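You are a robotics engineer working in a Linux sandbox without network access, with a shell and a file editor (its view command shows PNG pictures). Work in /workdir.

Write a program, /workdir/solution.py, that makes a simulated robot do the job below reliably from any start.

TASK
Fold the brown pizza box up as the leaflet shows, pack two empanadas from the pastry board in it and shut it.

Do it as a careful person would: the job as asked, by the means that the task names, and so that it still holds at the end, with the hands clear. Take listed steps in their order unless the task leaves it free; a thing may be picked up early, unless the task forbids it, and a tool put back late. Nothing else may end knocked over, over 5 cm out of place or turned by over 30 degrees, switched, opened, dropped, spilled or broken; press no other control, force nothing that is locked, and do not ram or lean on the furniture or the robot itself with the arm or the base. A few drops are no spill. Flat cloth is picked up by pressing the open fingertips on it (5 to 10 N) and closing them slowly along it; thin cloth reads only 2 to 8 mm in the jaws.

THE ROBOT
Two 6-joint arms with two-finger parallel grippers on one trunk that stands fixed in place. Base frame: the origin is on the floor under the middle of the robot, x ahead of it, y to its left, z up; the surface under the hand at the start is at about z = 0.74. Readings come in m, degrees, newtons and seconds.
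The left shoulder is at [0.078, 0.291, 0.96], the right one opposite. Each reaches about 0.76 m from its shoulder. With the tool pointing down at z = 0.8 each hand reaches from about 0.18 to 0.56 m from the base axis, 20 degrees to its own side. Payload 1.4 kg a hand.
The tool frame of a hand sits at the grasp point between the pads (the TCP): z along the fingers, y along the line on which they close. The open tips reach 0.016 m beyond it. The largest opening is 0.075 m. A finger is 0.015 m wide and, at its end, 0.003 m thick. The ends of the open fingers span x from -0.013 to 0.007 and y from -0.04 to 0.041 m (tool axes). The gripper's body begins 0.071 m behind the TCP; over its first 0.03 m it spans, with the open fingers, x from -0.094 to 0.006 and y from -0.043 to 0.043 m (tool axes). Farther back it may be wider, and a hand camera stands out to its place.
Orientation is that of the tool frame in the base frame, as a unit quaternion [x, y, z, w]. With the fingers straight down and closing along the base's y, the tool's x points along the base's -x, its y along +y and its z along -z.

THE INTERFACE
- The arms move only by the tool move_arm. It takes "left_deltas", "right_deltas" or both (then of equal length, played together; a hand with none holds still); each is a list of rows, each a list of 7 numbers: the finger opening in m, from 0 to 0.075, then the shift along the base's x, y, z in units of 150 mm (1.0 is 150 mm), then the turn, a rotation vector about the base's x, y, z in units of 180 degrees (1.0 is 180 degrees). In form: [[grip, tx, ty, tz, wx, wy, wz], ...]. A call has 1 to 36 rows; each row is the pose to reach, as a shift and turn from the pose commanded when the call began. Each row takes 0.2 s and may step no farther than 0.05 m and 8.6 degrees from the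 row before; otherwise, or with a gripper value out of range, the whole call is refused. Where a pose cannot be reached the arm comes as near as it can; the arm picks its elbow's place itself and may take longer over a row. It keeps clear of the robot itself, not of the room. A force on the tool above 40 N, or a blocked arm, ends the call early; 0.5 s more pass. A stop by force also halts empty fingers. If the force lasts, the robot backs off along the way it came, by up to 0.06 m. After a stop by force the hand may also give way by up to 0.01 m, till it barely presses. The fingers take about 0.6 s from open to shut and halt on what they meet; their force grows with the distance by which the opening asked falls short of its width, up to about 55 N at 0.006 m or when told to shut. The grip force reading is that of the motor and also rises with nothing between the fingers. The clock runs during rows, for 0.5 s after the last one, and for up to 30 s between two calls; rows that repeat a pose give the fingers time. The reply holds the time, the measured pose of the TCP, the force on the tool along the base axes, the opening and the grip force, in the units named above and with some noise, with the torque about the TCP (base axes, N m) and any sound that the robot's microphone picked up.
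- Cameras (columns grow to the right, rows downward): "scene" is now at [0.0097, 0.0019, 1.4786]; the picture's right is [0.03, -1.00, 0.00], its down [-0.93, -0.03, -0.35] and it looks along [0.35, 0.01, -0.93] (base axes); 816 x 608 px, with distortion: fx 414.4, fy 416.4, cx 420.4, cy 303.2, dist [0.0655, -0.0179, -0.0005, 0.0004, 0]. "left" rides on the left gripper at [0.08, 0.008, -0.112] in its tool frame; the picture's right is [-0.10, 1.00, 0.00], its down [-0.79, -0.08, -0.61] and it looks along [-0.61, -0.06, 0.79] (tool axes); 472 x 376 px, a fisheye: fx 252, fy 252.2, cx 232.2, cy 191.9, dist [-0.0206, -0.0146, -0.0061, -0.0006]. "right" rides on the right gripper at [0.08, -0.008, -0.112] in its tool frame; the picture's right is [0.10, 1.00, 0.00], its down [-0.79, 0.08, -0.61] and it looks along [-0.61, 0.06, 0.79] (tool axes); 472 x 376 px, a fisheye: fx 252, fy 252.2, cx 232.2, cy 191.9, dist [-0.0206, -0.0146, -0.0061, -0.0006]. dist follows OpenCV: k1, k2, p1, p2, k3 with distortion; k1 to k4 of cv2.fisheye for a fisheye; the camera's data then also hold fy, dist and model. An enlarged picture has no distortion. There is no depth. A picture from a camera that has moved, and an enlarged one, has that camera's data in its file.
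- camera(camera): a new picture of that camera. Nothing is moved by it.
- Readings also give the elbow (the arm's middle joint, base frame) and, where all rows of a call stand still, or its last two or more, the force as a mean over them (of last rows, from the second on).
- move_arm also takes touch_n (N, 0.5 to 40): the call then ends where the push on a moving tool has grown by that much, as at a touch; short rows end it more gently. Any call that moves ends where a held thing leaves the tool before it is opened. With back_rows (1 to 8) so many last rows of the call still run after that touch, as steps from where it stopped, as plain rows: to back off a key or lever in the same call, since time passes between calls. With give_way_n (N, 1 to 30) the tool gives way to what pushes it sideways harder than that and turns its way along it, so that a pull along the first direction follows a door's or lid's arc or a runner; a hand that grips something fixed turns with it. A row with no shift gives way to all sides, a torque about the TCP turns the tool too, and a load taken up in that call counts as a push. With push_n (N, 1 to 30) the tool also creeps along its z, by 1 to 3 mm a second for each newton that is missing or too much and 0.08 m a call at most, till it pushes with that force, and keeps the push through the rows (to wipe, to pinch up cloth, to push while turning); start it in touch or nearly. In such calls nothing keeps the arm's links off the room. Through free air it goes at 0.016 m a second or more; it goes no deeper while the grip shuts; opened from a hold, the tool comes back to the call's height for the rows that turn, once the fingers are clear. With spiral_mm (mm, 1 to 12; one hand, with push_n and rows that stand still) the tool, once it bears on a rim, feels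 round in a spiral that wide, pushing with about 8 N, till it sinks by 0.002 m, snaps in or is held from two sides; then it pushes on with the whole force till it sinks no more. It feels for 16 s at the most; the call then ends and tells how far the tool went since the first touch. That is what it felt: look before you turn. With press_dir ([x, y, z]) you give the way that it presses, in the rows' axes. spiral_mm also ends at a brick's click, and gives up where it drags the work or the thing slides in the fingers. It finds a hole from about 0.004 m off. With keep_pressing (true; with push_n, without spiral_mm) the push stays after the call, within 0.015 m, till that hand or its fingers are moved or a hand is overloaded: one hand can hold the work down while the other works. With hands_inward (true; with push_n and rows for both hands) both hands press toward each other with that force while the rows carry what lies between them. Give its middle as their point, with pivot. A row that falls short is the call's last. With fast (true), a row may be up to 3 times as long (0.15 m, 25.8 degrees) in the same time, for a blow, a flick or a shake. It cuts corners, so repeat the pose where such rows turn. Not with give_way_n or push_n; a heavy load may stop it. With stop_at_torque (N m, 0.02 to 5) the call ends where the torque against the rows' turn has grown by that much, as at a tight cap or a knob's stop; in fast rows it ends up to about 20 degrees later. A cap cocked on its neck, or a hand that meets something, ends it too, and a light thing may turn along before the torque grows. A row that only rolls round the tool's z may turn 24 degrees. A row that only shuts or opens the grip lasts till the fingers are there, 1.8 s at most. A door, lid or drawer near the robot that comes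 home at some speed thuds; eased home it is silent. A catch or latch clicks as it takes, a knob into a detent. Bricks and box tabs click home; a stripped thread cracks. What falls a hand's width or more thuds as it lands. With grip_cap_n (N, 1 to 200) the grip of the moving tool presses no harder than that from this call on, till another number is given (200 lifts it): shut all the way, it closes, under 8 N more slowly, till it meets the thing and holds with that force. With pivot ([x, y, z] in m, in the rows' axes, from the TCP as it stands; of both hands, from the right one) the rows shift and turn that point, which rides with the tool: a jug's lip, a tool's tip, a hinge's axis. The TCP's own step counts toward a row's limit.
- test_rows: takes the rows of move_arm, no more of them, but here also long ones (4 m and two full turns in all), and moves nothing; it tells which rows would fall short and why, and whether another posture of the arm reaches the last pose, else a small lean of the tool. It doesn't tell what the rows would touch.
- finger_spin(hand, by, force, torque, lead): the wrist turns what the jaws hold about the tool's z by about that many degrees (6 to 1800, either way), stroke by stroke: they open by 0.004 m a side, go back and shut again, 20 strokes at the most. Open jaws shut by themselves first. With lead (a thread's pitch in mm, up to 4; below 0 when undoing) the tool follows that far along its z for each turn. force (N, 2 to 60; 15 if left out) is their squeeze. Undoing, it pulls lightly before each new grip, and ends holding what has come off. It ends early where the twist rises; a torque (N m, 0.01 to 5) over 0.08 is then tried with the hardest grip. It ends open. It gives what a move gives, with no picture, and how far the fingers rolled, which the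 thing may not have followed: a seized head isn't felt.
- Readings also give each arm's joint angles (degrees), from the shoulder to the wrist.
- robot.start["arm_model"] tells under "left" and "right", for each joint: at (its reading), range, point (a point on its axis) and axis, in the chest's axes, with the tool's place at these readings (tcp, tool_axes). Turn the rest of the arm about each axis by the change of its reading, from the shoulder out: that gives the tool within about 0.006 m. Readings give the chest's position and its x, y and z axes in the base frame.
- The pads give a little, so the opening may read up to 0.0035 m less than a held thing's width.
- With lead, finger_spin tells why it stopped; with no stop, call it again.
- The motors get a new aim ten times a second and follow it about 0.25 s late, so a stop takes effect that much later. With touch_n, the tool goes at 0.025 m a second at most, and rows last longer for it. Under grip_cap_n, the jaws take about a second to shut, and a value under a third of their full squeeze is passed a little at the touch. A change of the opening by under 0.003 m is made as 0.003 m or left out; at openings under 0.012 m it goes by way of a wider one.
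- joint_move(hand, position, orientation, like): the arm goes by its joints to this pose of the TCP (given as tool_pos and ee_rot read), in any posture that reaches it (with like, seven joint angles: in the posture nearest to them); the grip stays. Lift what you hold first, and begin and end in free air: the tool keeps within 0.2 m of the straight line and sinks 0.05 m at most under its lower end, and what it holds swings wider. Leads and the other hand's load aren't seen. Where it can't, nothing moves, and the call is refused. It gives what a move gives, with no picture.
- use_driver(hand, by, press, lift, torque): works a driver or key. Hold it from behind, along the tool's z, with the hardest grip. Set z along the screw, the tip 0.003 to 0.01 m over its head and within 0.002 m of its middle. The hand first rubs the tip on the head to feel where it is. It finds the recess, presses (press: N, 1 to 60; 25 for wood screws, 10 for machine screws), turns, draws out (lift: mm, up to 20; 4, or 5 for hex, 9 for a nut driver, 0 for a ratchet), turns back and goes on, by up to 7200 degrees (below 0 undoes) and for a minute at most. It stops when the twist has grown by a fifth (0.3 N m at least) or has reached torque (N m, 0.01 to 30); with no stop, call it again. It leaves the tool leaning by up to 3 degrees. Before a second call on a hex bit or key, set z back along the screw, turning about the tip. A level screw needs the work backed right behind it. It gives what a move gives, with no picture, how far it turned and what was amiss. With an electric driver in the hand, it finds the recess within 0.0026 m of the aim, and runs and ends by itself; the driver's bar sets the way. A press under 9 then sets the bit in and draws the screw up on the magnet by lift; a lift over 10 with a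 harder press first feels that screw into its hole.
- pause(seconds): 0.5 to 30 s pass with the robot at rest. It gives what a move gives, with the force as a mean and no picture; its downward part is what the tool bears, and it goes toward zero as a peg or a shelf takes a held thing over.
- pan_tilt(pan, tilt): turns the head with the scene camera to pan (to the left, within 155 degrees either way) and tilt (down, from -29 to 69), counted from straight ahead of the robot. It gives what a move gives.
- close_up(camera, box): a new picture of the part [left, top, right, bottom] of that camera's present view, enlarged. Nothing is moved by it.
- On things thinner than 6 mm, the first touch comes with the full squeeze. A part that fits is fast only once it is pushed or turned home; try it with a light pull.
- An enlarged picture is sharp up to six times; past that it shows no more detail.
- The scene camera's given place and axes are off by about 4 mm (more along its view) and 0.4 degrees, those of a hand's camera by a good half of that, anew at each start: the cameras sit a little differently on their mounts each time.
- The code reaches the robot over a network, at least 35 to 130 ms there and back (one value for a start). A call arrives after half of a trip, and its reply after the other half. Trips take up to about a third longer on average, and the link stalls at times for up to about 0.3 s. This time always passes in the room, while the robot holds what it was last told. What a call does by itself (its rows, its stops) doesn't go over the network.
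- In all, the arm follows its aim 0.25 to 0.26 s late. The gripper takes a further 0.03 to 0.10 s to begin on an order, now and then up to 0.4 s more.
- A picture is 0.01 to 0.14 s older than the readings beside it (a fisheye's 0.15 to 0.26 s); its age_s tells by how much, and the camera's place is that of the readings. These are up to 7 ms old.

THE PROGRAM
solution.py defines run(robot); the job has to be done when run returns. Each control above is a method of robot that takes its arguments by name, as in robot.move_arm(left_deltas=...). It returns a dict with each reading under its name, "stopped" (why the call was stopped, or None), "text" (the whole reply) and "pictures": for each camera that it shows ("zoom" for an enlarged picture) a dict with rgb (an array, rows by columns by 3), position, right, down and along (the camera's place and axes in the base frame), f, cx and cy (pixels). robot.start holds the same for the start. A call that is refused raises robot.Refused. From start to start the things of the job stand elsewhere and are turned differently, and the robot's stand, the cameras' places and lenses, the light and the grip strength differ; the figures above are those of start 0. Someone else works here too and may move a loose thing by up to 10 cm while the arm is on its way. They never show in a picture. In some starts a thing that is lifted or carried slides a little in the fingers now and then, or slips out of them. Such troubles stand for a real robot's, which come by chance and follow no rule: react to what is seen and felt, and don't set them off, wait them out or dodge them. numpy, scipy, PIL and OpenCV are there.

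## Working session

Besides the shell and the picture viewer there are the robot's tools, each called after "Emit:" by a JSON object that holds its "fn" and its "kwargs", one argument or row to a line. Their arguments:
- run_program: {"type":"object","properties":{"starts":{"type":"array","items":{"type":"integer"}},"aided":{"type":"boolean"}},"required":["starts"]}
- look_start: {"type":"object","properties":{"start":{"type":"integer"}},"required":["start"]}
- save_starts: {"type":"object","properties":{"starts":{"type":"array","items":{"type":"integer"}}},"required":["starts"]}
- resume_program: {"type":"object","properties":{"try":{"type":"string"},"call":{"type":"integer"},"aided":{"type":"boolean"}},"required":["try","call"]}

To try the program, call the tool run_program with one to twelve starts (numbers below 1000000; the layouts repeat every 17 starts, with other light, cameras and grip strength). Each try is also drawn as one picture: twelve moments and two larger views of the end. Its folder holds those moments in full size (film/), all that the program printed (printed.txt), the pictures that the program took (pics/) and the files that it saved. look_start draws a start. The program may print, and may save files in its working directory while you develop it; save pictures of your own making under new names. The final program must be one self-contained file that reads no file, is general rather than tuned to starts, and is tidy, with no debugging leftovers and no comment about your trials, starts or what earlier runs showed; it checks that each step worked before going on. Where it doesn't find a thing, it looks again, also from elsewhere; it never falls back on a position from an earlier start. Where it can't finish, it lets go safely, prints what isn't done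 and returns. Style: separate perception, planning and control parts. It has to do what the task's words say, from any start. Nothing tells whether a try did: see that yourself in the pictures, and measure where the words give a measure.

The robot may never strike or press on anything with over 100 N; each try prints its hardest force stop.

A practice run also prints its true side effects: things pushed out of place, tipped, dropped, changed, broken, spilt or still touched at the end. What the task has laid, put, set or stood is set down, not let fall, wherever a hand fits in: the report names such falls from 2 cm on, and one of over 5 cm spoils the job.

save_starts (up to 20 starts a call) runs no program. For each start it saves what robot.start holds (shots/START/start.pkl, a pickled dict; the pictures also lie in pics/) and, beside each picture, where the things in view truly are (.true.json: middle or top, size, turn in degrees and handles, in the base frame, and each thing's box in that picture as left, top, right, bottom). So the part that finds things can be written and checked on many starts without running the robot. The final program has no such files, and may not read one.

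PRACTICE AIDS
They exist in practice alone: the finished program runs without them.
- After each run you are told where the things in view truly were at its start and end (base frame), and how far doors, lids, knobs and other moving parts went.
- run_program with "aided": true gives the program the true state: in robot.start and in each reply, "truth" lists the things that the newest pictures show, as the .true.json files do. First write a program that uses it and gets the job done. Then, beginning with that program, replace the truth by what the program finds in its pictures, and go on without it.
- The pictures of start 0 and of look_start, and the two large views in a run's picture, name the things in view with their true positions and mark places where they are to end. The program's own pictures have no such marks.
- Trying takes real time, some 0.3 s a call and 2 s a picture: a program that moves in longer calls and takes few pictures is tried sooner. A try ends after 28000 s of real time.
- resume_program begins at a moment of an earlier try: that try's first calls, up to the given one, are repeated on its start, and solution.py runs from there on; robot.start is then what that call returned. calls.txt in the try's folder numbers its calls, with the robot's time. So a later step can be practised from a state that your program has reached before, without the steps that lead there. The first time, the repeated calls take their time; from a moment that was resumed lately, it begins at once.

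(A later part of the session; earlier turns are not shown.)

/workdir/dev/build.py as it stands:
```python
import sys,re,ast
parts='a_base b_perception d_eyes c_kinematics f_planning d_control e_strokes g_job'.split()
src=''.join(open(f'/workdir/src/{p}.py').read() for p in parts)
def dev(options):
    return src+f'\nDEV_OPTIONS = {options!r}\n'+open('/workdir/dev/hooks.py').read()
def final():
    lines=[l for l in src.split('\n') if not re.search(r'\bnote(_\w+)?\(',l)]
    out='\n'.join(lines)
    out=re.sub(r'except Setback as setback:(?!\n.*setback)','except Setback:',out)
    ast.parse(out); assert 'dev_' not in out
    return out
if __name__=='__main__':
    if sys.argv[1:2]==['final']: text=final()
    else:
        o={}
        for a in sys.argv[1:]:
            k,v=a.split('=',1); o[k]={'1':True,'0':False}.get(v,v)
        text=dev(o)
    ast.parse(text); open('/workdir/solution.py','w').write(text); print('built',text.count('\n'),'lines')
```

```bash
cd /workdir && cat src/g_job.py
```

```text
# ---------------------------------------------------------------------------------------
# The job
# ---------------------------------------------------------------------------------------

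class Step:
    """A part of the job: when it is done, which strokes may do it, and what they should leave.

    `teams` gives alternatives; each is a list of strokes for the working hand, and maybe one for the other.
    """

    tries, needed = 6, True
    result = {}         # the creases as the step should leave them
    watch = {}          # the creases to measure after each attempt, with their least and most angle
    stages = ({},)      # the states in which it calls for different strokes
    headroom = 80       # how high a hand has to rise to be clear of the box

    def __init__(self):
        self.upset = None       # what broke the last attempt off
        self.chosen = ()        # its strokes
        self.carried = []       # the kinds of stroke that were carried through since the last setback
        self.failed = []        # the stances of attempts that came to nothing

    def outcomes(self, box):
        return [Outcome({}, self.watch), Outcome(self.result, self.watch)]

    def weigh(self, strokes):
        for stroke in strokes:
            stroke.cost += self.failed.count(stroke.stance)
        return strokes

    def choose(self, job):
        return job.planner.choose([list(map(self.weigh, team)) for team in self.teams(job.box)])

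    def perform(self, job, stroke, holder=None):
        if holder:
            job.bring(holder)
            holder.run(job.bot)
        job.bring(stroke)
        stroke.run(job.bot)
        self.review(job, stroke)

    def review(self, job, stroke):
        job.park(stroke.hand, box=job.box.folded(self.result))
        job.look(self.outcomes(job.box))

    def progress(self, box):
        return sum(box.angles[name] for name in self.watch)

    def lies_too_flat(self, angle, least, ample):
        """Whether an edge needs a first lift before fingers can get under it; after a miss it is lifted amply."""
        missed = self.upset or self.carried[-1:] not in ([], [FirstLift])
        return angle < (ample if missed else least) and self.carried[-2:] != [FirstLift] * 2


def pinches(kind, box, panel, asides, hands=HANDS, leans=(0, 10, -8, 20)):
    along_u = PANELS[panel].outward[0] == 0
    cameras = {"left": (180,) if along_u else (90, 270), "right": (180,) if along_u else (270, 90)}
    return [([kind(hand, box, camera, lean, cost + i / 4 + (hand != hands[0]) / 2, panel=panel, aside=aside)
              for hand in hands for i, aside in enumerate(asides)
              for camera, lean, cost in level_stances(cameras[hand], leans)],)]


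class RaiseSide(Step):
    tries = 16

    def __init__(self, side):
        super().__init__()
        self.what, self.sign, self.panel = f"raise the {side} side", SIDES[side], side + " side"
        ears = [f"{side} {end} ear" for end in ("front", "back")]
        self.result = {self.panel: 86, **dict.fromkeys(ears, -20)}
        self.watch = {self.panel: (0, 95), **dict.fromkeys(ears, (-50, 0))}
        self.stages = ({self.panel: 0}, {self.panel: 12})

    def done(self, job):
        return job.box.angles[self.panel] >= (84 if self.carried.count(Sweep) < 2 else 79)

    def teams(self, box):
        if self.lies_too_flat(box.angles[self.panel], 5, 20):
            return pinches(FirstLift, box, self.panel, (0, 20, -20))
        teams = []
        for hand, way, cameras in (("left", 1, (90, 270, 135, 225, 180)), ("right", -1, (270, 90, 225, 135, 180))):
            sweeps = [Sweep(hand, box, camera, lean, cost + i / 2 + (way < 0) / 2, panel=self.panel, aside=way * aside)
                      for i, aside in enumerate((10, 40))
                      for camera, lean, cost in stances(cameras if self.sign > 0 else cameras[:2],
                                                        (0, 6 * self.sign), (0, 15 * way, 30 * way))]
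            spots = [(-u * self.sign, -way * v) for v in (15, 40) for u in (0, 20, 35)]
            teams.append((sweeps, holders(other(hand), box, spots, 22)))
        return teams


class FoldEar(Step):
    def __init__(self, side, end):
        super().__init__()
        self.what, self.side, self.end = f"fold the {side} {end} ear in", side, end
        self.ear = f"{side} {end} ear"
        self.result, self.watch = {self.ear: 87}, {self.ear: (-50, 100), side + " side": (55, 95)}

    def done(self, job):
        return job.box.angles[self.ear] >= 72

    def teams(self, box):
        way, teams = 1 if self.end == "back" else -1, []
        bearings = ((180 + 90 * way, 0), (180 + 70 * way, 0), (180 + 55 * way, 0), (180, 55), (180 - 20 * way, 50))
        for hand, outward in (("left", 1), ("right", -1)):
            folds = [EarFold(hand, box, camera, lean, cost + i / 4 + (outward != way), side=self.side, end=self.end,
                             swivel=swivel) for i, (bearing, swivel) in enumerate(bearings)
                     for camera, lean, cost in stances((bearing,), (0, -9, 6), np.array([0, 12, 22, -8]) * outward)]
            spots = [(0, -95 * way)] if outward == way else [(-u * SIDES[self.side], 100 * way) for u in (45, 62)]
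            teams.append((folds, holders(other(hand), box, spots, 20)))
        return teams


class StraightenSide(Step):
    tries, needed = 2, False

    def __init__(self, side):
        super().__init__()
        self.what, self.sign, self.panel = f"straighten the {side} side", SIDES[side], side + " side"
        self.result, self.watch, self.stages = {self.panel: 86}, {self.panel: (55, 95)}, ({self.panel: 72},)

    def done(self, job):
        return job.box.angles[self.panel] >= 82

    def teams(self, box):
        return [([Straighten(hand, box, *stance, panel=self.panel, aside=35 * way)
                  for stance in stances(cameras, (14 * self.sign, 5 * self.sign), (0, 15 * way, 30 * way))],
                 holders(other(hand), box, [(0, -95 * way)], 20))
                for hand, way, cameras in (("right", -1, (270, 125, 235, 180)), ("left", 1, (90, 235, 125, 180)))]


class CloseFront(Step):
    what, tries, headroom = "fold the front wall over and click its tabs in", 18, 110
    result = {"front wall": 89.5, "wall top": 87, "inner wall": 92.5, "near side": 89.5, "far side": 89.5,
              **{f"{side} {end} ear": 88 for side in SIDES for end in ("front", "back")}}
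    watch = {"front wall": (0, 95), "wall top": (0, 100), "inner wall": (0, 115)}
    stages = ({}, {"inner wall": 10})

    def done(self, job):
        """Without a click, the wall has to stay doubled and upright after it has been pressed home twice."""
        wall = job.box.angles["front wall"]
        seated = job.bot.clicks > 0 or (self.carried.count(FrontWall) >= 2 and wall > 85)
        return seated and wall > 80 and self.progress(job.box) > 245

    def choose(self, job):
        """How far a wall that stands up is curled shows only from behind it."""
        wall = job.box.angles["front wall"]
        if self.progress(job.box) > 40 and wall < 80:
            job.park()
            if job.peer("left", 90, (0, 20, 90), (0, 10)):
                job.box = job.glance("left", {**self.watch, "front wall": (max(wall - 8, 0), wall + 8)})
        return super().choose(job)

    def teams(self, box):
        if self.lies_too_flat(self.progress(box), 4.5, 15):
            return pinches(FirstLift, box, "inner wall", (0, -15), ("right",), (20, 27, 10, 0))
        rolls = [FrontWall("right", box, *stance) for stance in level_stances((180,), (12, 0, 25))]
        return [(rolls, holders("left", box, [(0, 50), (0, 35), (0, 95)], 22))]


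class BendFlap(Step):
    """The flap is left springy: pressing on the front wall from inside, it is what keeps the lid shut."""

    tries = 16

    def __init__(self, panel, enough):
        super().__init__()
        self.what, self.panel, self.enough = f"bend the lid's {panel} up", panel, enough
        self.result, self.watch = {panel: enough + 6}, {panel: (0, 100)}
        self.stages = ({panel: 0}, {panel: 25})

    def done(self, job):
        return job.box.angles[self.panel] >= self.enough

    def teams(self, box):
        kind = FirstLift if box.angles[self.panel] < 13 else Curl
        return pinches(kind, box, self.panel, (0, -15) if self.panel == "flap" else (10, 20))

    def outcomes(self, box):
        """Seen from the head, the flap looks alike at two angles; but one stroke bends it only so far."""
        if self.panel != "flap":
            return super().outcomes(box)
        likely = np.clip(1.5 * box.angles["flap"] + 4, 18, 90)
        ranges = {"flap": (0, likely + 6)}
        return [Outcome({}, ranges), Outcome({"flap": likely}, ranges)]

    def review(self, job, stroke):
        """Seen from the head, the far wing looks flatter than it is."""
        super().review(job, stroke)
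        if self.panel == "far wing" and job.box.angles[self.panel] < 25:
            job.box = job.box.folded({self.panel: 1.25 * job.box.angles[self.panel]})


class CreaseBackWall(Step):
    what, headroom = "crease the back wall", 190
    result, watch = {"back wall": 34}, {"back wall": (0, 70), "lid": (0, 50)}

    def done(self, job):
        return job.box.angles["back wall"] >= 20

    def teams(self, box):
        lifts = [RaiseLid("left", box, camera, lean, cost + (side == "far"), side=side) for side, sign in SIDES.items()
                 for camera, lean, cost in stances((90,), (-1.5 * sign,), (0, 7))]
        holds = [Hold("right", box, *stance, spot=spot, force=15) for spot in ((0, -18), (18, -15))
                 for stance in stances((180, 215), (0, -15), (-25, -35))]
        return [(lifts, holds)]


class Pack(Step):
    """The first empanada goes to the box's far half, and the second one beside it."""

    what, tries = "pack two empanadas", 14
    GRASPS = tuple(itertools.product((24, 14, 32, 4), (0, -6, 6)))
    loose, inside = (), ()      # the empanadas that are still to be moved, and those in the box with their u

    def done(self, job):
        return sum(bool(np.all(np.abs(job.box.local([*e.middle, 0])[:2]) < (58, 30))) for e in job.empanadas) >= 2

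    def teams(self, box, grasps=((24, 0), (32, 0))):
        def places(empanada):
            u = -32 if any(u > 0 for e, u in self.inside if e is not empanada) else 32
            return [Place("right", box, camera, grasp, i / 2 + abs(grasp[0] - 24) / 15 + abs(grasp[1]) / 5, spot=(u, 5))
                    for i, camera in enumerate((270, 90)) for grasp in grasps]

        fetches = [Fetch("right", box, camera, place.grasp, empanada=e, place=place,
                         cost=place.cost + 7 * i + abs(wrap(box.yaw + place.camera - camera)) / 150)
                   for i, e in enumerate(self.loose) for camera in (e.yaw + 180, e.yaw) for place in places(e)]
        return [(fetches or places(None),)]

    def choose(self, job):
        """An empanada that lies in the box but in the way of a second one is put right first."""
        box = job.box
        if len(job.empanadas) < 2:
            job.search_empanadas()
        self.inside = [(e, box.local([*e.middle, 0])[0]) for e in job.empanadas if box.holds(e.middle)]
        settled = [e for e, u in self.inside if 18 < abs(u) < 58 and abs(box.local([*e.middle, 0])[1]) < 30
                   and abs(wrap(2 * (e.yaw - box.yaw - 90))) < 40]
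        shoulder = job.bot.arms["right"].chain.base[:2]
        self.loose = sorted((e for e in job.empanadas if e not in settled),
                            key=lambda e: (not box.holds(e.middle), norm(e.middle - shoulder)))
        if not self.loose:
            raise Setback("no empanada is seen")
        return self.plan(job)

    def plan(self, job, camera=None):
        """A fetch, preferably with the camera at about that bearing; else a stroke that brings an empanada nearer."""
        (fetches,), = self.teams(job.box, self.GRASPS)
        for fetch in fetches:
            fetch.cost += 1.5 * (camera is not None and abs(wrap(fetch.camera - camera)) > 45)
        return (job.planner.choose([(self.weigh(fetches),)])
                or job.planner.choose([(self.weigh(self.rakes(job, self.loose[0])),)]))

    @staticmethod
    def rakes(job, empanada):
        toward, table = job.bot.arms["right"].chain.base[:2] - empanada.middle, job.planner.surroundings
        ways = [way for way in (70, 50, 30) if norm(toward) > 430 + way
                and (way == 30 or table.on_board(empanada.middle + (way + 30) * toward / norm(toward)))]
        return [Rake("right", job.box, np.degrees(atan2(toward[1], toward[0])), (lean, 0), i + lean / 10,
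                     empanada=empanada, way=way) for i, way in enumerate(ways) for lean in (18, 26, 33, 39, 45)]

    def approach(self, job, fetch):
        """Brings the hand over the empanada, and plans anew by what its camera sees there till two looks agree."""
        self.loose = [empanada] = [fetch.empanada]
        for _ in range(3):
            job.travel("right", fetch.hover())
            seen, camera = job.eyes.empanada_under("right", empanada), fetch.camera
            agrees = norm(seen.middle - empanada.middle) <= 26 and abs(wrap(2 * (seen.yaw - empanada.yaw))) <= 56
            empanada.middle, empanada.yaw = seen.middle, seen.yaw
            if agrees and isinstance(fetch, Rake):
                return fetch
            strokes = self.plan(job, camera)
            if not strokes:
                break
            self.chosen = (fetch,) = strokes
            note("strokes", strokes)
            if agrees and fetch.place and abs(wrap(fetch.camera - camera)) <= 45:
                return fetch
        raise Setback("the empanada cannot be taken as it lies")

    def perform(self, job, fetch):
        fetch = self.approach(job, fetch)
        try:
            fetch.run(job.bot)
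            if fetch.place:
                fetch.place.box = job.glance("right", loaded=True)
                fetch.place.run(job.bot)
        except Setback:
            if fetch.holds(job.bot):
                fetch.put_back(job.bot)
            raise
        job.park("right")
        job.look(whole=True)


class ShutLid(Step):
    what, tries, headroom = "shut the lid", 6, 210
    result, watch = {"back wall": 89, "lid": 91, "flap": 87}, {"back wall": (15, 93), "lid": (0, 95)}

    def outcomes(self, box):
        """The lid is open as it was, sprung back, lying on its flap, or shut."""
        wide = {"back wall": (15, 65), "lid": (0, 95)}
        return [Outcome({"flap": 50}, wide), Outcome({"back wall": 50, "lid": 45, "flap": 50}, wide),
                Outcome({"back wall": 85, "lid": 70, "flap": 50}, {"back wall": (65, 93), "lid": (55, 95)}),
                Outcome(self.result, {"back wall": (85, 93), "lid": (88, 95)}, credit=1000)]

    def done(self, job):
        return job.box.angles["back wall"] > 82 and job.box.swing > 176

    def teams(self, box):
        return [([LidPush("left", box, *stance) for stance in stances((180, 150, 210), (0, -12, 12), (32, 24, 40))],
                 [Tuck("right", box, *stance) for stance in stances((180,), (0, -12, -24), (-15, -21))])]

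    def choose(self, job):
        if isinstance(self.upset, WingCaught):
            for side, sign in SIDES.items():
                self.bend_in(job, side, sign)
        return super().choose(job)

    def bend_in(self, job, side, sign):
        nips = [SetWing("left", job.box, *stance, side=side) for stance in stances((90,), (-8 * sign,), (0, -10, 10))]
        for nip in job.planner.choose([(nips,)]) or ():
            job.bring(nip)
            nip.run(job.bot)
            job.park(height=self.headroom)
            job.look(self.outcomes(job.box))

    def perform(self, job, push, tuck):
        job.bring(tuck)
        tuck.run(job.bot)
        job.bring(push, tuck.box)
        push.run(job.bot, tuck)
        self.review(job, tuck)


def make_steps():
    return [RaiseSide("far"), RaiseSide("near"),
            *(FoldEar(side, end) for side in ("near", "far") for end in ("back", "front")),
            StraightenSide("far"), StraightenSide("near"), CloseFront(),
            BendFlap("far wing", 84), BendFlap("near wing", 84), BendFlap("flap", 44),
            CreaseBackWall(), Pack(), ShutLid()]


class Job:
    TABLE = 740.0
    BLANK = Box((*np.mean(WORKSPACE, 0), TABLE), 0)         # the shape to search for
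    GAZES = ((15, 62), (40, 55), (-20, 55), (10, 45))       # pan and tilt
    VIEWS = ((90, (-60, 90, 72), (0, 0)), (90, (110, 40, 72), (0, 10)), (130, (20, -60, 72), (0, 25)),
             (180, (-30, -90, 72), (-10, 0)), (170, (0, 20, 90), (-25, 0)), (180, (-20, 150, 120), (5, 20)),
             (245, (60, 110, 72), (0, 0)))                  # the left hand's bearing, place and lean

    def __init__(self, robot):
        self.bot = Bot(robot)
        self.eyes, self.planner = Eyes(self.bot), Planner(self.bot.arms)
        self.box, self.empanadas = self.BLANK, []
        self.sightings = {hand: ([], []) for hand in HANDS}
        self.steps = make_steps()

    def prepare(self):
        self.persist("find the box", self.survey)
        for _ in range(4):
            if self.persist("move the box within reach", self.relocate):
                break
        for hand in HANDS:
            self.persist("calibrate an arm", lambda: self.calibrate(hand))

    def work(self):
        while self.steps:
            self.achieve(self.steps[0])
            self.steps.pop(0)

    def persist(self, what, action, tries=4):
        for _ in range(tries):
            try:
                return action()
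            except Setback as setback:
                note("SETBACK", what, setback)
                self.recover(Step(), setback)
        raise GiveUp(f"could not {what}")

    def achieve(self, step):
        for _ in range(step.tries):
            if step.done(self):
                break
            note_step(self, step)
            before = step.progress(self.box)
            try:
                step.perform(self, *self.strokes_for(step))
                step.upset, step.carried = None, [*step.carried, type(step.chosen[0])]
                self.planner.wary = False
            except Setback as setback:
                note("SETBACK", step.what, setback)
                step.upset, step.carried = setback, []
                self.recover(step, setback)
            if step.upset or (step.watch and step.progress(self.box) < before + 3):
                step.failed += [stroke.stance for stroke in step.chosen]
        if step.needed and not step.done(self):
            raise GiveUp(f"could not {step.what}")
        self.box = self.box.folded({name: angle for name, angle in step.result.items() if name not in step.watch})

    def strokes_for(self, step):
        for _ in range(3):
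            step.chosen = step.choose(self) or ()
            if step.chosen:
                note("strokes", step.chosen)
                self.park(other(step.chosen[-1].hand), only=True)
                return step.chosen
            self.park()
            self.look(whole=True)
            self.relocate()
        raise Setback("the hands cannot reach")

    # Seeing

    def survey(self):
        self.park()
        for pan, tilt in self.GAZES:
            self.bot.call("pan_tilt", pan=pan, tilt=tilt)
            box = self.eyes.find_blank(self.BLANK)
            if box:
                self.box = box
                return self.look(whole=True)
        raise Setback("the blank is not seen")

    def look(self, outcomes=(Outcome({}, {}),), whole=False):
        self.box = self.eyes.box_from_above(self.box, outcomes)
        note_look(self, "look", self.box, outcomes[0].ranges)
        if whole:
            self.empanadas, self.planner.surroundings = self.eyes.table(self.box)

    def glance(self, hand, watch=None, loaded=False):
        box = self.eyes.box_from_hand(hand, self.box, watch, loaded)
        note_look(self, "glance " + hand, box, watch)
        return box

    def peer(self, hand, bearing, place, lean):
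        """Holds the hand's camera about so over the box, if it can; for the right hand all is mirrored."""
        way, (u, v, z), swings = 1 if hand == "left" else -1, place, np.array([0, -15, 15])
        cameras = [180 + way * (bearing + more - 180) for more in (0, 20, -20)]
        views = [Peer(hand, self.box, camera, leans, cost + i / 2, place=(u + more, way * v, z))
                 for i, more in enumerate((0, -50, 50))
                 for camera, leans, cost in stances(cameras, lean[0] + swings, way * (lean[1] - swings))]
        chosen = self.planner.choose([(views,)], spare=1)
        with suppress(NoWay):
            if chosen:
                self.travel(hand, chosen[0].hover())
                self.bot.settle(hand, 1)
                return True
        return False

    def search_empanadas(self):
        """Looks over the table with each hand's camera for what the head's camera does not show."""
        for hand, y in (("right", -200), ("right", -20), ("left", 150)):
            if len(self.empanadas) < 2:
                self.park(other(hand), only=True)
                self.travel(hand, Aim(np.array([400, y, 1010.0]), DOWN))
                seen = self.eyes.empanadas(self.eyes.hand(hand), self.box, self.planner.surroundings)
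                self.empanadas += [e for e in seen
                                   if all(norm(e.middle - known.middle) > 40 for known in self.empanadas)]

    def calibrate(self, hand):
        """Finds where the hand really is from its camera's views of the flat blank, and from a touch."""
        arm, (sightings, touches) = self.bot.arms[hand], self.sightings[hand]
        way = 1 if hand == "left" else -1
        fresh = [sighting for view in self.VIEWS if self.peer(hand, *view)
                 for sighting in self.eyes.sight_hand(hand, self.box)]
        self.park(hand)
        before = self.box
        self.look()
        if norm(self.box.place - before.place) > 3:
            raise Setback("the blank has moved")
        sightings += fresh
        if len(sightings) < 4 or not arm.calibrate(sightings, touches):
            raise Setback("too few views of the blank agree")
        for spots in ([(-60, 60 * way), (0, 60 * way)], [(90, 0), (50, 20 * way)]):
            chosen = self.planner.choose([(holders(hand, self.box, spots, 6),)])
            if chosen:
                self.bring(chosen[0])
                chosen[0].run(self.bot)
                touches.append((arm.joints - arm.offsets, self.TABLE + CARD - 0.3))
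                arm.calibrate(sightings, touches)
                self.lift(hand, Step.headroom)
        self.park(hand)

    # Moving

    def travel(self, hand, aim, box=None):
        self.bot.play({hand: self.planner.route(hand, aim, box or self.box)}, NO_CAP)

    def bring(self, stroke, box=None):
        """Takes the hand to the stroke's start, and sets the stroke by that box or by what the hand's camera sees."""
        self.travel(stroke.hand, stroke.hover())
        self.bot.pin_down(stroke.hand)
        stroke.box = box or self.glance(stroke.hand)

    def lift(self, hand, height):
        """Lets go, takes the load off the hand and raises it straight up, as far as it can go of that way."""
        arm = self.bot.arms[hand]
        aim, up = arm.aim, arm.headroom(self.TABLE + height - arm.shape.hand[:, 2].min())
        opening = np.clip(arm.opening + 10, 36, WIDEST) if aim.opening == SHUT else aim.opening
        if up > 12 or aim.wrench.any() or aim.opening == SHUT:
            outward = Y if hand == "left" else -Y
            for aside in (0 * Y, 30 * outward, 30 * X, 70 * outward, 50 * (outward - X)):
                with suppress(NoWay):
                    self.bot.move({hand: [Aim(aim.tcp + aside / 5, aim.axes, opening, rows=3),
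                                          Aim(aim.tcp + aside + up * Z, aim.axes, opening)]}, speed=120)
                    return
            raise NoWay(f"the {hand} hand cannot rise")

    def park(self, first="left", only=False, height=Step.headroom, box=None):
        hands = (first,) if only else (first, other(first))
        for hand in hands:
            place = np.array(self.planner.PARK[hand], float)
            if norm(self.bot.arms[hand].aim.tcp - place) > 40:
                self.lift(hand, height)
                self.bot.pin_down(hand)
                self.travel(hand, Aim(place, DOWN), box)
        for hand in hands:
            self.bot.pin_down(hand)

    def relocate(self):
        """Moves the box to where the coming steps can be done; False if it ends well off that place."""
        needs, angles = [], {}
        for step in self.steps:
            needs += [(step.teams, {**angles, **stage}) for stage in (step.stages if needs else ({}, *step.stages[1:]))]
            angles = {**angles, **step.result}
        strokes = self.planner.relocation(self.box, needs)
        if not strokes:
            raise Setback("no place for the box")
        start, goal = self.box, strokes[0].way[-1]
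        if len(strokes) == 1:
            self.bring(strokes[0])
        else:
            for drag in strokes:
                self.travel(drag.hand, drag.hover())
            self.look()
            if start.way_to(self.box) > 20:
                raise Setback("the box has moved")
        strokes[0].run(self.bot, *strokes[1:])
        self.box, self.planner.wary = goal, False
        self.park()
        self.look(whole=True)
        return self.box.way_to(goal) < 20

    def recover(self, step, setback):
        """Gets the hands clear, and looks what has become of things."""
        self.planner.wary = isinstance(setback, NoWay)
        working = step.chosen[0].hand if step.chosen else "left"
        for height, first in itertools.product((step.headroom, Step.headroom), (working, other(working))):
            with suppress(Setback):
                self.park(first, height=height)
                return self.look(step.outcomes(self.box), whole=True) if self.eyes.table_edges else None
            note("SETBACK in recovery", _S.get("last"))
        raise GiveUp("could not get the hands clear and see the box again")

    def let_go(self):
        for hand in HANDS:
            with suppress(Setback):
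                self.lift(hand, Step.headroom)


def run(robot):
    job = Job(robot)
    try:
        job.prepare()
        job.work()
    except Exception as reason:     # whatever has stopped the job, the hands must not be left pressing or gripping
        job.let_go()
        print(f"Gave up: {reason}. Not done: {'; '.join(step.what for step in job.steps)}.")
```

```bash
cd /workdir && cp solution.py solution_125_final.py && python3 dev/build.py truth=0 && sed -n 1,330p src/e_strokes.py
```

```text
built 3075 lines


# ---------------------------------------------------------------------------------------
# Control: the strokes of one hand
# ---------------------------------------------------------------------------------------

def leaning(lean):
    """The rotation that leans an upright thing's top toward (u, v) by so many degrees."""
    return from_rotvec(np.radians([-lean[1], lean[0], 0]))


class Stroke:
    """What one hand does, held with its camera at a bearing from u and its top leaning toward (u, v).

    `keys` are the poses by which the planner judges it; the hand is brought to `hover` before `run`.
    """

    touches = ()        # the panels that the fingers may meet above their tips
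    at_food = False
    clearance = 0.8     # from the other panels

    def __init__(self, hand, box, camera, lean, cost, **details):
        self.hand, self.box, self.camera, self.lean, self.cost = hand, box, camera, np.array(lean, float), cost
        self.__dict__.update(details)

    @property
    def stance(self):
        return type(self), self.hand, round(self.camera / 20), *np.round(self.lean / 8)

    def hover(self):
        return self.keys()[0]

    def axes(self, tilt=(0, 0)):
        return self.box.axes @ leaning(tilt) @ leaning(self.lean) @ turn(Z, self.camera - 180) @ DOWN

    def tip(self, axes, opening, finger):
        """From the TCP to the end of the finger that lies toward `finger` (u, v), or to between the two."""
        side = 0 if finger is None else np.sign(self.box.axes[:, :2] @ finger @ axes[:, 1])
        return axes @ (TIP + side * opening / 2 * Y)

    def at(self, place, opening=0.0, finger=None, force=(0, 0, 0), rows=0, tilt=(0, 0), grip=None, folds=None,
           torque=(0, 0, 0)):
        """The aim that has that fingertip at a place on the box and pushing with `force`."""
        axes = self.axes(tilt)
        tip, force = self.tip(axes, opening, finger), self.box.axes @ force
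        return Aim(self.box.point(place) - tip, axes, opening if grip is None else grip,
                   np.r_[force, cross(tip, force) + self.box.axes @ torque], rows, folds and self.box.folded(folds))

    def bearable(self, bot, wanted, extra=0):
        """As much of that downward press, and of the extra, as the hand can keep up; it already presses."""
        arm = bot.arms[self.hand]
        return np.clip(LASTING_FORCE - arm.force - arm.aim.wrench[2], wanted - 6, wanted + extra)

    def where(self, bot, finger=None):
        arm = bot.arms[self.hand]
        pose = arm.pose
        return self.box.local(pose.tcp + self.tip(pose.axes, arm.opening, finger))

    def go(self, bot, *aims, **options):
        kept = bot.move({self.hand: aims}, **options)
        note_move(bot, self)
        return kept

    def rise(self, bot, by, **options):
        arm = bot.arms[self.hand]
        self.go(bot, Aim(arm.aim.tcp + arm.headroom(by) * Z, arm.aim.axes, arm.aim.opening), **options)


class Peer(Stroke):
    """Holds the hand's camera over a place."""

    def keys(self):
        return [self.at(self.place, WIDEST)]


class Hold(Stroke):
    """Presses the box down at a spot with the shut fingers."""

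    clearance = 4

    def hover(self):
        return self.at((*self.spot, 80))

    def keys(self):
        return [self.at((*self.spot, CARD), force=(0, 0, -share * self.force), rows=rows)
                for share, rows in ((2 / 3, 2), (1, 1))]

    def run(self, bot):
        self.go(bot, self.at((*self.spot, 11)), self.at((*self.spot, CARD), rows=2), *self.keys())


class Drag(Stroke):
    """One of the two hands that slide the box through the places of `way` under their shut fingers."""

    SLIDING = 0.45      # the card's friction on the table
    level = CARD        # the card's height as this hand feels it

    def on(self, box, up=0, force=(0, 0, 0), rows=0):
        """The hand leans toward its shoulder as far as it must to reach."""
        reach = box.local(self.shoulder)[:2] - self.spot
        toward = reach / norm(reach)
        lean = self.lean + toward * max(0, (norm(reach) - 470) / 4.3 - self.lean @ toward)
        there = Stroke(self.hand, box, self.camera, lean, 0)
        aim = there.at((*self.spot, self.level + up), force=force @ box.axes, rows=rows)
        return replace(aim, box=box)

    def force(self, box, goal):
        """This hand's press, harder if it has the longer way, and its share of the friction under the two panels."""
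        spots = np.array([(*self.spot, 0), (*self.partner, 0)])
        feet = np.vstack([spots + 85 * X, spots - 85 * X])
        ways = goal.point(feet) - box.point(feet)
        lengths = np.linalg.norm(ways[:2] + ways[2:], axis=1) + 0.1
        presses = 6 + 8 * lengths / lengths.max()
        directions = ways / np.maximum(np.linalg.norm(ways, axis=1, keepdims=True), 1)
        frictions = self.SLIDING / 2 * directions * np.tile(presses, 2)[:, None]
        torque = np.cross(box.point(feet) - box.point(spots.mean(0)), frictions).sum(0)
        apart = box.axes @ (spots[0] - spots[1])
        return frictions.sum(0) / 2 + cross(torque, apart) / norm(apart) ** 2 - presses[0] * Z

    def keys(self):
        way = [self.box, *self.way]
        return [self.on(self.box, 72),
                *(self.on(box, force=self.force(*leg)) for leg in zip(way, way[1:]) for box in leg),
                self.on(way[-1], 72)]

    def toward(self, box, goal):
        steps = [box.placed(*place) for place in np.linspace(box.place, goal.place, 2 + int(box.way_to(goal) / 14))]
        aims = [self.on(b, force=self.force(a, b), rows=1) for a, b in zip(steps, steps[1:])]
        return [self.on(box, force=self.force(*steps[:2]), rows=2), *aims]

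    def felt_box(self, bot, partner):
        (a, b), (felt_a, felt_b) = (self.spot, partner.spot), (self.where(bot)[:2], partner.where(bot)[:2])
        turned = np.angle(complex(*(felt_a - felt_b)) / complex(*(a - b)), deg=True)
        origin = (felt_a + felt_b) / 2 - turn(Z, turned)[:2, :2] @ (a + b) / 2
        return self.box.placed(*self.box.point((*origin, 0))[:2], self.box.yaw + turned)

    def run(self, bot, partner):
        both, box = (self, partner), self.box
        bot.move({drag.hand: [drag.on(box, 20), drag.on(box, rows=3), drag.on(box, force=-13 * Z, rows=3)]
                  for drag in both})
        for drag in both:
            drag.spot, drag.level = drag.where(bot)[:2], drag.where(bot)[2]
        for goal in self.way:
            bot.move({drag.hand: drag.toward(box, goal) for drag in both})
            box, self.level, partner.level = self.felt_box(bot, partner), self.where(bot)[2], partner.where(bot)[2]
            note("   drag", goal.place, box.place, round(self.level), round(partner.level), _place(), self.spot, partner.spot)
        bot.move({drag.hand: [drag.on(box, force=-6 * Z, rows=3), drag.on(box, 1, rows=2), drag.on(box, 72)]
                  for drag in both})


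class Tow(Stroke):
    """Takes the box by the wall that stands at `spot` through the places of `way`."""

    def on_wall(self, box, z, opening, rows=0):
        aim = Stroke(self.hand, box, self.camera, self.lean, 0).at((*self.spot, z), opening, rows=rows)
        return replace(aim, box=box)

    def keys(self):
        return [self.on_wall(self.box, 85, 30), *(self.on_wall(box, 24, 30) for box in (self.box, *self.way)),
                self.on_wall(self.way[-1], 85, 30)]

    def run(self, bot):
        self.go(bot, self.on_wall(self.box, 24, 30))
        self.go(bot, self.on_wall(self.box, 24, SHUT, 8), cap=12)
        self.go(bot, *(self.on_wall(box, 24, SHUT) for box in self.way), speed=80, spin=15)
        self.go(bot, self.on_wall(self.way[-1], 24, 30, 4), self.on_wall(self.way[-1], 85, 30), cap=NO_CAP)


class FlapStroke(Stroke):
    """A stroke across the crease of `panel`, `aside` from its middle; x counts outward from the crease."""

    def __init__(self, *stance, panel, aside):
        super().__init__(*stance)
        self.panel, self.touches = panel, (panel, "wall top") if panel == "inner wall" else (panel,)
        self.outward, self.length = PANELS[panel].outward[:2], PANELS[panel].length
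        self.crease = PANELS[panel].hinge[:2] + aside * np.abs(self.outward[::-1])
        self.slid = 0.0     # how much farther out the crease is felt than it was seen

    @property
    def angle(self):
        return max(self.box.angles[self.panel], 0)

    def across(self, x, z, force=(0, 0), **details):
        return self.at((*self.crease + self.outward * (x + self.slid), z),
                       force=(*self.outward * force[0], force[1]), **details)

    def felt(self, bot, finger=None):
        place = self.where(bot, finger)
        return (place[:2] - self.crease) @ self.outward - self.slid, place[2]


class Pinch(FlapStroke):
    """One finger presses the card `inset` behind the crease; the other one closes on the flap's edge."""

    def pressing(self, inset, z, roll, opening, rows=0, force=0, grip=None, share=0, pull=0):
        """`share` is the part of the force that the outer finger bears; `pull` draws that finger against the edge."""
        return self.across(-inset, z, (-pull, -force), opening=opening, finger=-self.outward, rows=rows, grip=grip,
                           tilt=-roll * self.outward, torque=share * opening * cross(Z, (*self.outward, 0)))

    def underside(self, inset, angle, radius):
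        """A point of the flap as seen from the pressing fingertip."""
        c, s = cos_sin(angle)
        return np.array([inset + radius * c + CARD / 2 * s, radius * s - CARD / 2 * (c + 1)])

    def roll_for(self, inset, angle, overlap=0):
        """The roll at which the closing finger reaches `overlap` past the flap's edge."""
        x, z = self.underside(inset, angle, self.length)
        return np.degrees(atan2(z, x) - asin(min(1, overlap / np.hypot(x, z))))

    def opening_for(self, inset, angle, roll):
        c, s = cos_sin(roll)
        x, z = self.underside(inset, angle, np.linspace(0, self.length, 90))
        return max((x * c + z * s)[np.r_[(z * c > x * s)[:-1], True]])

    def take_bearings(self, bot, angle):
        """With the edge between the fingers: the true inset."""
        inset = bot.arms[self.hand].opening + 0.7 - self.underside(0, angle, self.length)[0]
        self.slid += inset + self.felt(bot, -self.outward)[0]
        return inset


class FirstLift(Pinch):
    """Takes a flat flap by its edge and rolls the hand, so that the flap stays a little off the table."""

    PRESS, PULL, SPAN = 27, 4, 64

    def keys(self):
        inset = 69 - self.length
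        return [self.pressing(inset, 70, 0, WIDEST), self.pressing(inset - 11, CARD, -3, WIDEST, force=self.PRESS),
                self.pressing(inset - 11, CARD, 26, WIDEST, force=self.PRESS)]

    def run(self, bot):
        inset, span = 69 - self.length, self.SPAN
        self.go(bot, self.pressing(inset, 10 + self.length * cos_sin(self.angle)[1], -2.5, WIDEST))
        bot.settle(self.hand, 2)
        # Pressing lightly, the inner finger draws the card up to the outer one, which stands on the table.
        self.go(bot, self.pressing(inset, CARD, -2.5, WIDEST, 2),
                self.pressing(inset, CARD, -2.5, WIDEST, 3, 12, share=5),
                self.pressing(inset - WIDEST + span, CARD, -2.7, span, 3, 12, share=5))
        inset, press = self.take_bearings(bot, self.angle), self.bearable(bot, self.PRESS)
        self.go(bot, self.pressing(inset, CARD, -2.7, span, 4, press, share=5))
        press = self.bearable(bot, press, extra=6)
        self.go(bot, self.pressing(inset, CARD, -2.7, span, 2, press, share=5),
                self.pressing(inset, CARD, -2.7, span, 5, press, SHUT, 5), cap=8)
        if bot.arms[self.hand].opening < self.length + 5:
            raise Setback("the fingers missed the edge")
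        inset, aims = self.take_bearings(bot, self.angle), []
        top = max(angle for angle in range(20, 51) if self.roll_for(inset, angle) <= 26)
        for angle, force in zip(np.linspace(3, top, 6), np.linspace(press, min(press, self.PRESS) - 5, 6)):
            roll = self.roll_for(inset, angle)
            aims.append(self.pressing(inset, CARD, roll, self.opening_for(inset, angle, roll), 1, force, SHUT,
                                      pull=self.PULL))
        self.go(bot, *aims, cap=23)
        self.go(bot, self.pressing(inset, CARD, roll, WIDEST, 3, 16),
                self.pressing(inset, CARD, 0.6 * roll, WIDEST, 2, 10), self.pressing(inset, 9, 0.3 * roll, WIDEST, 2),
                self.pressing(inset, 70, 0, WIDEST), cap=NO_CAP)


class Curl(Pinch):
    """Bends a lifted flap further; a wing is then laid right over, so that it stays square."""

    PRESS = 26

    @property
    def inset(self):
        return min(42, 68 - self.underside(0, self.angle, self.length)[0])

    def keys(self):
        return [self.pressing(self.inset, 70, 0, WIDEST),
                *(self.pressing(self.inset, CARD, roll, WIDEST, force=self.PRESS) for roll in (-2, 25))]

    def run(self, bot):
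        inset, edge = self.inset, self.underside(0, self.angle, self.length)[1]
        self.go(bot, self.pressing(inset, edge + 14, -2, WIDEST))
        bot.settle(self.hand)
        self.go(bot, *(self.pressing(inset, z, -2, WIDEST, rows, force)
                       for z, rows, force in ((8, 4, 0), (1, 2, 0), (1, 2, 2), (CARD, 2, 12))))
        press = self.bearable(bot, self.PRESS)
        self.go(bot, self.pressing(inset, CARD, -2, WIDEST, 2, press))
        if self.angle < 60:
            self.go(bot, self.pressing(inset, CARD, -2, WIDEST, 1, press, 50),
                    self.pressing(inset, CARD, 0, 69, 7, press, 50), cap=5)
            inset = self.take_bearings(bot, self.angle + 6)
            top, aims = max(angle for angle in range(10, 97) if self.roll_for(inset, angle, edge + 1) < 25), []
            for angle in np.linspace(self.angle + 6, top, 7)[1:]:
                roll = self.roll_for(inset, angle, edge + 1)
                opening = self.opening_for(inset, angle, roll)
                aims.append(self.pressing(inset, CARD, roll, opening, 2, press, opening - 4))
            self.go(bot, *aims, cap=7)
            if top < 82 or self.panel == "flap":
                self.go(bot, self.pressing(inset, CARD, roll, 72, 3, press),
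                        self.pressing(inset, CARD, 10, WIDEST, 2, press / 2), self.pressing(inset, 12, 0, WIDEST, 2),
                        self.pressing(inset, 75, 0, WIDEST), cap=NO_CAP)
                return
        else:
            self.go(bot, self.pressing(inset, CARD, 22, 62, 5, press))
        self.lay_over(bot, inset, press)

    def lay_over(self, bot, inset, press):
        aims = []
        for angle in (110, 125, 140, 155, 176):
            x, z = self.underside(inset, angle, 21)
            roll = min(22, np.degrees(atan2(z, x)))
            opening = self.opening_for(inset, angle, roll)
            aims.append(self.pressing(inset, CARD, roll, opening, 3, press))
        self.go(bot, *aims, cap=10)
        aims = []
        for angle in (160, 135, 120, 105, 90, 72):      # let back gently, or it springs too far
            x, z = self.underside(0, angle, 25 if aims else 21)
            aims.append(self.across(x, z + CARD, opening=34 if aims else opening, finger=self.outward, rows=3,
                                    tilt=-5 * self.outward))
        self.go(bot, *aims)
        self.rise(bot, 55, cap=NO_CAP)


class Sweep(FlapStroke):
    """The shut fingers catch a lifted side, raise it and press it well over, so that it stays upright."""

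    FLEX = 0.1      # the hand reads lower than it is by so many mm for each newton

    def __init__(self, *stance, **details):
        super().__init__(*stance, **details)
        self.touches += tuple(name for name in PANELS if PANELS[name].parent == self.panel)
        self.radius, self.peak = 0.72 * self.length, 153 if self.angle > 70 else 149

    @staticmethod
    def push(angle, inward, onward):
        c, s = cos_sin(angle)
        return -inward * c - onward * s, -inward * s + onward * c
```

View /workdir/src/d_eyes.py

```text
     1	
     2	
     3	# ---------------------------------------------------------------------------------------
     4	# Perception: taking the pictures
     5	# ---------------------------------------------------------------------------------------
     6	
     7	class Outcome(NamedTuple):
     8	    """A state that the box may be in."""
     9	
    10	    angles: dict        # the creases that have changed, as they are likely to be
    11	    ranges: dict        # the creases to measure, with their least and most angle
    12	    credit: float = 0   # how much better another state has to match to be believed
    13	
    14	
    15	class Eyes:
    16	    """Takes pictures with the robot masked out, through cameras that have been put right."""
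    17	
    18	    SHELF = np.array([(x, y, 900.0) for x in (-100, 160) for y in np.linspace(-430, 430, 9)])
    19	    LOAD = np.array([(x, y, z - 0.4 * x) for x in (-55, 60) for y in (-28, 28) for z in (-14, 20)])
    20	
    21	    def __init__(self, bot):
    22	        self.bot = bot
    23	        self.last_whole = None
    24	        self.forget()
    25	
    26	    def forget(self):
    27	        self.head_motion, self.table_edges, self.card_tan, self.drawings = (np.eye(3), np.zeros(3)), None, None, []
    28	
    29	    def scene(self, middle=None, radius=None):
    30	        """The whole view, or the part that shows `radius` to either side of `middle`."""
    31	        if middle is None:
    32	            view = self.last_whole = View(self.bot.call("camera", camera="scene")["pictures"]["scene"])
    33	        else:
    34	            whole = self.last_whole.moved(*self.head_motion)
    35	            size = np.array(whole.hidden.shape[::-1])
    36	            half = radius * whole.focal[0] / ((middle - whole.origin) @ whole.axes[2]) * size / size[0]
    37	            centre = np.clip(whole.project(middle), half, size - half)
    38	            part = np.r_[centre - half, centre + half].astype(int).tolist()
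    39	            view = View(self.bot.call("close_up", camera="scene", box=part)["pictures"]["zoom"])
    40	        view = view.moved(*self.head_motion)
    41	        view.card_tan = self.card_tan
    42	        arms = [solid for arm in self.bot.arms.values() for solid in arm.shape.solids()]
    43	        view.hide([self.SHELF, *self.drawings, *arms], 3)
    44	        return view
    45	
    46	    def around(self, *boxes):
    47	        rim = np.vstack([corners for box in boxes for corners in box.corners().values()])
    48	        return self.scene((rim.min(0) + rim.max(0)) / 2, max(np.ptp(rim[:, 1]) / 2, np.ptp(rim[:, 0]) / 1.5) + 50)
    49	
    50	    def hand(self, hand, loaded=False):
    51	        picture, arm = self.bot.call("camera", camera=hand)["pictures"][hand], self.bot.arms[hand]
    52	        view, pose = View(picture).moved(*arm.camera_motion()), arm.pose
    53	        load = [self.LOAD @ pose.axes.T + pose.tcp] if loaded else []
    54	        view.hide(arm.shape.solids()[:3] + self.bot.arms[other(hand)].shape.solids() + load, 7)
    55	        return view
    56	
    57	    def find_blank(self, blank):
    58	        """Finds the flat blank anywhere in view and the table's edges, and puts the scene camera right."""
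    59	        self.forget()
    60	        whole = self.scene()
    61	        box = search_box(whole, blank, range(-180, 180, 5))
    62	        box = fit_box([BoxMatch(whole, box)], box)
    63	        view = self.around(box)
    64	        note_view(self, "blank", view, box)
    65	        match = BoxMatch(view, box)
    66	        box = fit_box([match], box)
    67	        *motion, agreeing = sight_blank(view, box, find_table_edges(whole, box)[0])
    68	        note("blank", box.place, match.agreement(box), agreeing, np.degrees(to_rotvec(motion[0])) * 10)
    69	        if min(match.agreement(box)) < 0.7 or agreeing < 120:
    70	            return None
    71	        self.head_motion, self.card_tan = motion, match.card_tan
    72	        self.table_edges = find_table_edges(whole.moved(*motion), box)
    73	        note("edges", self.table_edges)
    74	        return box
    75	
    76	    def box_from_above(self, box, outcomes):
    77	        for _ in range(3):
    78	            view = self.around(*(box.folded(outcome.angles) for outcome in outcomes))
    79	            match = BoxMatch(view, box)
    80	            note_view(self, "scene", view, box, outcomes[0].ranges, outcomes[-1].angles)
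    81	            fits = [(fit_box([match], box.folded(angles), ranges), credit) for angles, ranges, credit in outcomes]
    82	            fitted, _ = max(fits, key=lambda fit: match.score(fit[0]) + fit[1])
    83	            if match.agreement(fitted)[0] > 0.85 and norm(fitted.origin - box.origin) < 25:
    84	                return fitted
    85	            note("lost", match.agreement(fitted), fitted.place - box.place)
    86	            box = search_box(self.scene(), fitted, np.arange(-45, 46, 5) + box.yaw, within=170)
    87	        raise Setback("the box is not seen")
    88	
    89	    def box_from_hand(self, hand, box, watch, loaded):
    90	        view = self.hand(hand, loaded)
    91	        match = BoxMatch(view, box)
    92	        note_view(self, hand, view, box, watch, {})
    93	        fitted = fit_box([match], box, watch)
    94	        if match.agreement(fitted)[0] < 0.85 or box.way_to(fitted) > 22:
    95	            note("lost", match.agreement(fitted), fitted.place - box.place)
    96	            raise Setback("the box is not where it was")
    97	        return fitted
    98	
    99	    def sight_hand(self, hand, box):
   100	        """One sighting for `Arm.calibrate`, or none if too little of the blank's outline is found."""
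   101	        arm, view = self.bot.arms[hand], self.hand(hand)
   102	        note_view(self, "sight " + hand, view, box)
   103	        aimed = aim_at_blank(view, box, self.table_edges[0])
   104	        *motion, agreeing = sight_blank(aimed, box, self.table_edges[0])
   105	        seen, (rotation, shift) = aimed.moved(*motion), arm.camera_motion()
   106	        turned = seen.axes.T @ view.axes
   107	        note("sighting", hand, agreeing, np.degrees(to_rotvec(turned)), seen.origin - view.origin)
   108	        tcp = seen.origin + turned @ (rotation @ arm.read_tcp + shift - view.origin)
   109	        return [(arm.joints - arm.offsets, tcp, turned @ rotation @ arm.read_axes)] if agreeing > 60 else []
   110	
   111	    def table(self, box):
   112	        """The empanadas, and the map of all that stands around the box."""
   113	        self.drawings = []
   114	        view = self.scene()
   115	        note_view(self, "whole", view, box, {}, {})
   116	        found = find_empanadas(view, box.origin[2] + BOARD_HEIGHT)
   117	        surroundings = Surroundings(view, box, found, *self.table_edges)
   118	        self.drawings = surroundings.drawings
   119	        return self.empanadas(view, box, surroundings, found), surroundings
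   120	
   121	    def empanadas(self, view, box, surroundings, found=None):
   122	        """The empanadas in a view, each at the height of what it lies on."""
   123	        table = box.origin[2]
   124	        found = found or find_empanadas(view, table + BOARD_HEIGHT)
   125	        for empanada in found:
   126	            if not surroundings.on_board(empanada.middle):
   127	                foot = table + CARD * box.holds(empanada.middle)
   128	                slant = (empanada.middle - view.origin[:2]) / (view.origin[2] - foot)
   129	                empanada.middle += slant * (empanada.foot - foot)
   130	                empanada.foot = foot
   131	        note_food(found)
   132	        return found
   133	
   134	    def empanada_under(self, hand, empanada):
   135	        view = self.hand(hand)
   136	        note_view(self, "pick", view, None, empanada, {})
   137	        match = EmpanadaMatch(view, empanada.foot, empanada.middle)
   138	        note_food([match.best])
   139	        if not match.gold:
   140	            raise Setback("the empanada is not where it was")
   141	        return match.best
   142	
```

```bash
cd /workdir && cat dev/env.py; ls runs/125_start180 runs/125_start180/film; ls runs/125_start180/pics | grep png | tail -50 | tr '\n' ' '; tail -5 runs/125_start180/calls.txt
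```

```text
import sys,os,pickle,json,time,numpy as np
sys.path.insert(0,'/workdir/dev'); import build
os.makedirs('/tmp/env',exist_ok=True); os.chdir('/tmp/env')
exec(compile(build.dev(dict(views=False)),'solution.py','exec'))
def start_of(st): return pickle.load(open(f'/workdir/shots/{st}/start.pkl','rb'))
class Free:
    def clear_of(s,*a): return True
    def on_table(s,*a): return True
def all_needs():
    needs,angles=[],{}
    for step in make_steps():
        needs+=[(step.what[:26]+f' {i}',step.teams,{**angles,**stage}) for i,stage in enumerate(step.stages)]
        angles={**angles,**step.result}
    return needs
def why(P,stroke,spare):
    arm,keys=P.arms[stroke.hand],stroke.keys(); out=[]
    aims=[stroke.hover(),*keys] if type(stroke).hover is not Stroke.hover else keys
    for i,aim in enumerate(aims):
        q=arm.chain.joints(aim.tcp,aim.axes); qp=arm.pushing(q,aim.wrench)
        for tag,qq,m in (('q',q,4+2*spare),('qp',qp,2+2*spare)):
            room=np.degrees(np.minimum(qq-arm.chain.limits[:,0],arm.chain.limits[:,1]-qq))
            if room.min()<m: out.append(f'k{i}:{tag}j{room.argmin()}={room.min():.0f}')
        sh=Shape(arm.chain.linkage(q),aim.opening); sp=Shape(arm.chain.linkage(qp),aim.opening)
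        if min(sh.trunk_gap,sp.trunk_gap)<8*spare: out.append(f'k{i}:shelf={min(sh.trunk_gap,sp.trunk_gap):.0f}')
        if not P.surroundings.clear_of(sh.hand,8+6*spare,stroke.at_food): out.append(f'k{i}:things')
        if not P.surroundings.on_table(sh.hand,5*spare): out.append(f'k{i}:offtable')
        b=aim.box or stroke.box
        if b.distance(sh.above_tips,stroke.touches)<0.8:
            out.append(f'k{i}:card '+','.join(f'{n}={b.distance(sh.above_tips,[m for m in PANELS if m!=n]):.1f}' for n in PANELS if n not in stroke.touches and b.distance(sh.above_tips,[m for m in PANELS if m!=n])<0.8))
    return out
def explain(P,teams,spare,n=3):
    for team in teams:
        ok=[]
        for role in team:
            role=sorted(role,key=lambda s:s.cost); good=[s for s in role if P.shapes(s,spare)]; ok.append(good)
            print('    role',type(role[0]).__name__,role[0].hand,len(good),'of',len(role))
            if not good:
                for s in role[:n]: print('       ',s,why(P,s,spare))
        if len(ok)==2 and all(ok):
            res=[]
            for a in ok[0][:8]:
                for b in ok[1][:8]:
                    f,s=P.shapes(a,spare),P.shapes(b,spare)
                    g=[round(min(p.gap(q) for p,q in zip(x,y))) for x,y in itertools.zip_longest(f,s,fillvalue=s[-1])]; res.append((min(g),g,a,b))
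            print('       best gap',max(res,key=lambda r:r[0]))
import glob
from PIL import Image, ImageDraw
def load_view(path):
    d=_load(path); v=d['view']; run=os.path.dirname(os.path.dirname(path))
    calls=[int(l.split()[0]) for l in open(run+'/calls.txt') if 'camera' in l or 'close_up' in l]
    fs=sorted((f for f in glob.glob(f"{run}/pics/*.png") if '/000_' not in f),key=lambda f:int(os.path.basename(f).split('_')[0]))
    v.rgb=np.array(Image.open(fs[calls.index(d['n'])]).convert('RGB')) if v.rgb is None else cv2.imdecode(v.rgb,1)
    bits,shape=v.hidden; v.hidden=np.unpackbits(bits)[:shape[0]*shape[1]].reshape(shape); return d
def views(pattern,tag=''):
    for p in sorted(glob.glob(f'/workdir/runs/{pattern}/views/*.pkl')):
        d=_load(p)
        if d['tag'].startswith(tag): d=load_view(p); d['path']=p; d['name']=p.split('/')[3][4:]+':'+str(d['n']); yield d
def bright(rgb):
    a=rgb.astype(float); g=min(2.5,max(1,235/np.percentile(a,99))); return (255*np.clip(a*g/255,0,1)**0.85).astype('u1')
def overlay(view,box,colour=(0,255,0),img=None,k=1):
    if img is None:
        img=bright(view.rgb); img[view.hidden>0]=img[view.hidden>0]*0.7+(0,0,60); img=cv2.resize(img,None,fx=k,fy=k,interpolation=cv2.INTER_CUBIC)
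    for c in box.corners().values():
        rim=np.vstack([np.linspace(a,b,5) for a,b in zip(c,np.roll(c,-1,0))])
        cv2.polylines(img,[np.round(((view.project(rim)+.5)*k-.5)*8).astype(np.int32)],True,colour,1,cv2.LINE_AA,shift=3)
    return img
def sheet(imgs,cols,W,path='/workdir/pics/s.png'):
    H=int(W*imgs[0][1].shape[0]/imgs[0][1].shape[1]); S=Image.new('RGB',(W*cols,H*((len(imgs)+cols-1)//cols)))
    for i,(name,im) in enumerate(imgs):
        im=Image.fromarray(np.ascontiguousarray(im)); k=min(W/im.width,H/im.height); im=im.resize((int(im.width*k),int(im.height*k)),Image.LANCZOS)
        ImageDraw.Draw(im).text((3,3),str(name),fill='yellow'); S.paste(im,(i%cols*W,i//cols*H))
    S.save(path)
runs/125_start180:
calls.txt
film
film.png
pics
printed.txt
solution.py

runs/125_start180/film:
00_0s.png
01_65s.png
02_147s.png
03_236s.png
04_435s.png
05_631s.png
06_778s.png
07_1011s.png
08_1265s.png
09_1286s.png
10_1305s.png
11_1318s.png
592_left.png 597_right.png 652_zoom.png 655_left.png 674_zoom.png 677_left.png 697_zoom.png 700_left.png 721_zoom.png 724_left.png 750_zoom.png 751_zoom.png 752_scene.png 755_right.png 766_zoom.png 767_scene.png 770_left.png 787_zoom.png 790_left.png 810_zoom.png 813_left.png 830_zoom.png 833_left.png 853_zoom.png 856_left.png 871_zoom.png 874_left.png 896_zoom.png 899_left.png 917_zoom.png 920_left.png 935_zoom.png 938_left.png 958_zoom.png 961_left.png 964_zoom.png 965_scene.png 968_left.png 971_zoom.png 972_scene.png 975_left.png 978_zoom.png 979_scene.png 982_left.png 987_zoom.png 988_scene.png 991_left.png 994_zoom.png 995_scene.png 998_left.png 974 1314.9 s camera
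975 1315.1 s test_rows
976 1317.7 s move_arm
977 1317.7 s close_up
978 1318.0 s camera
```

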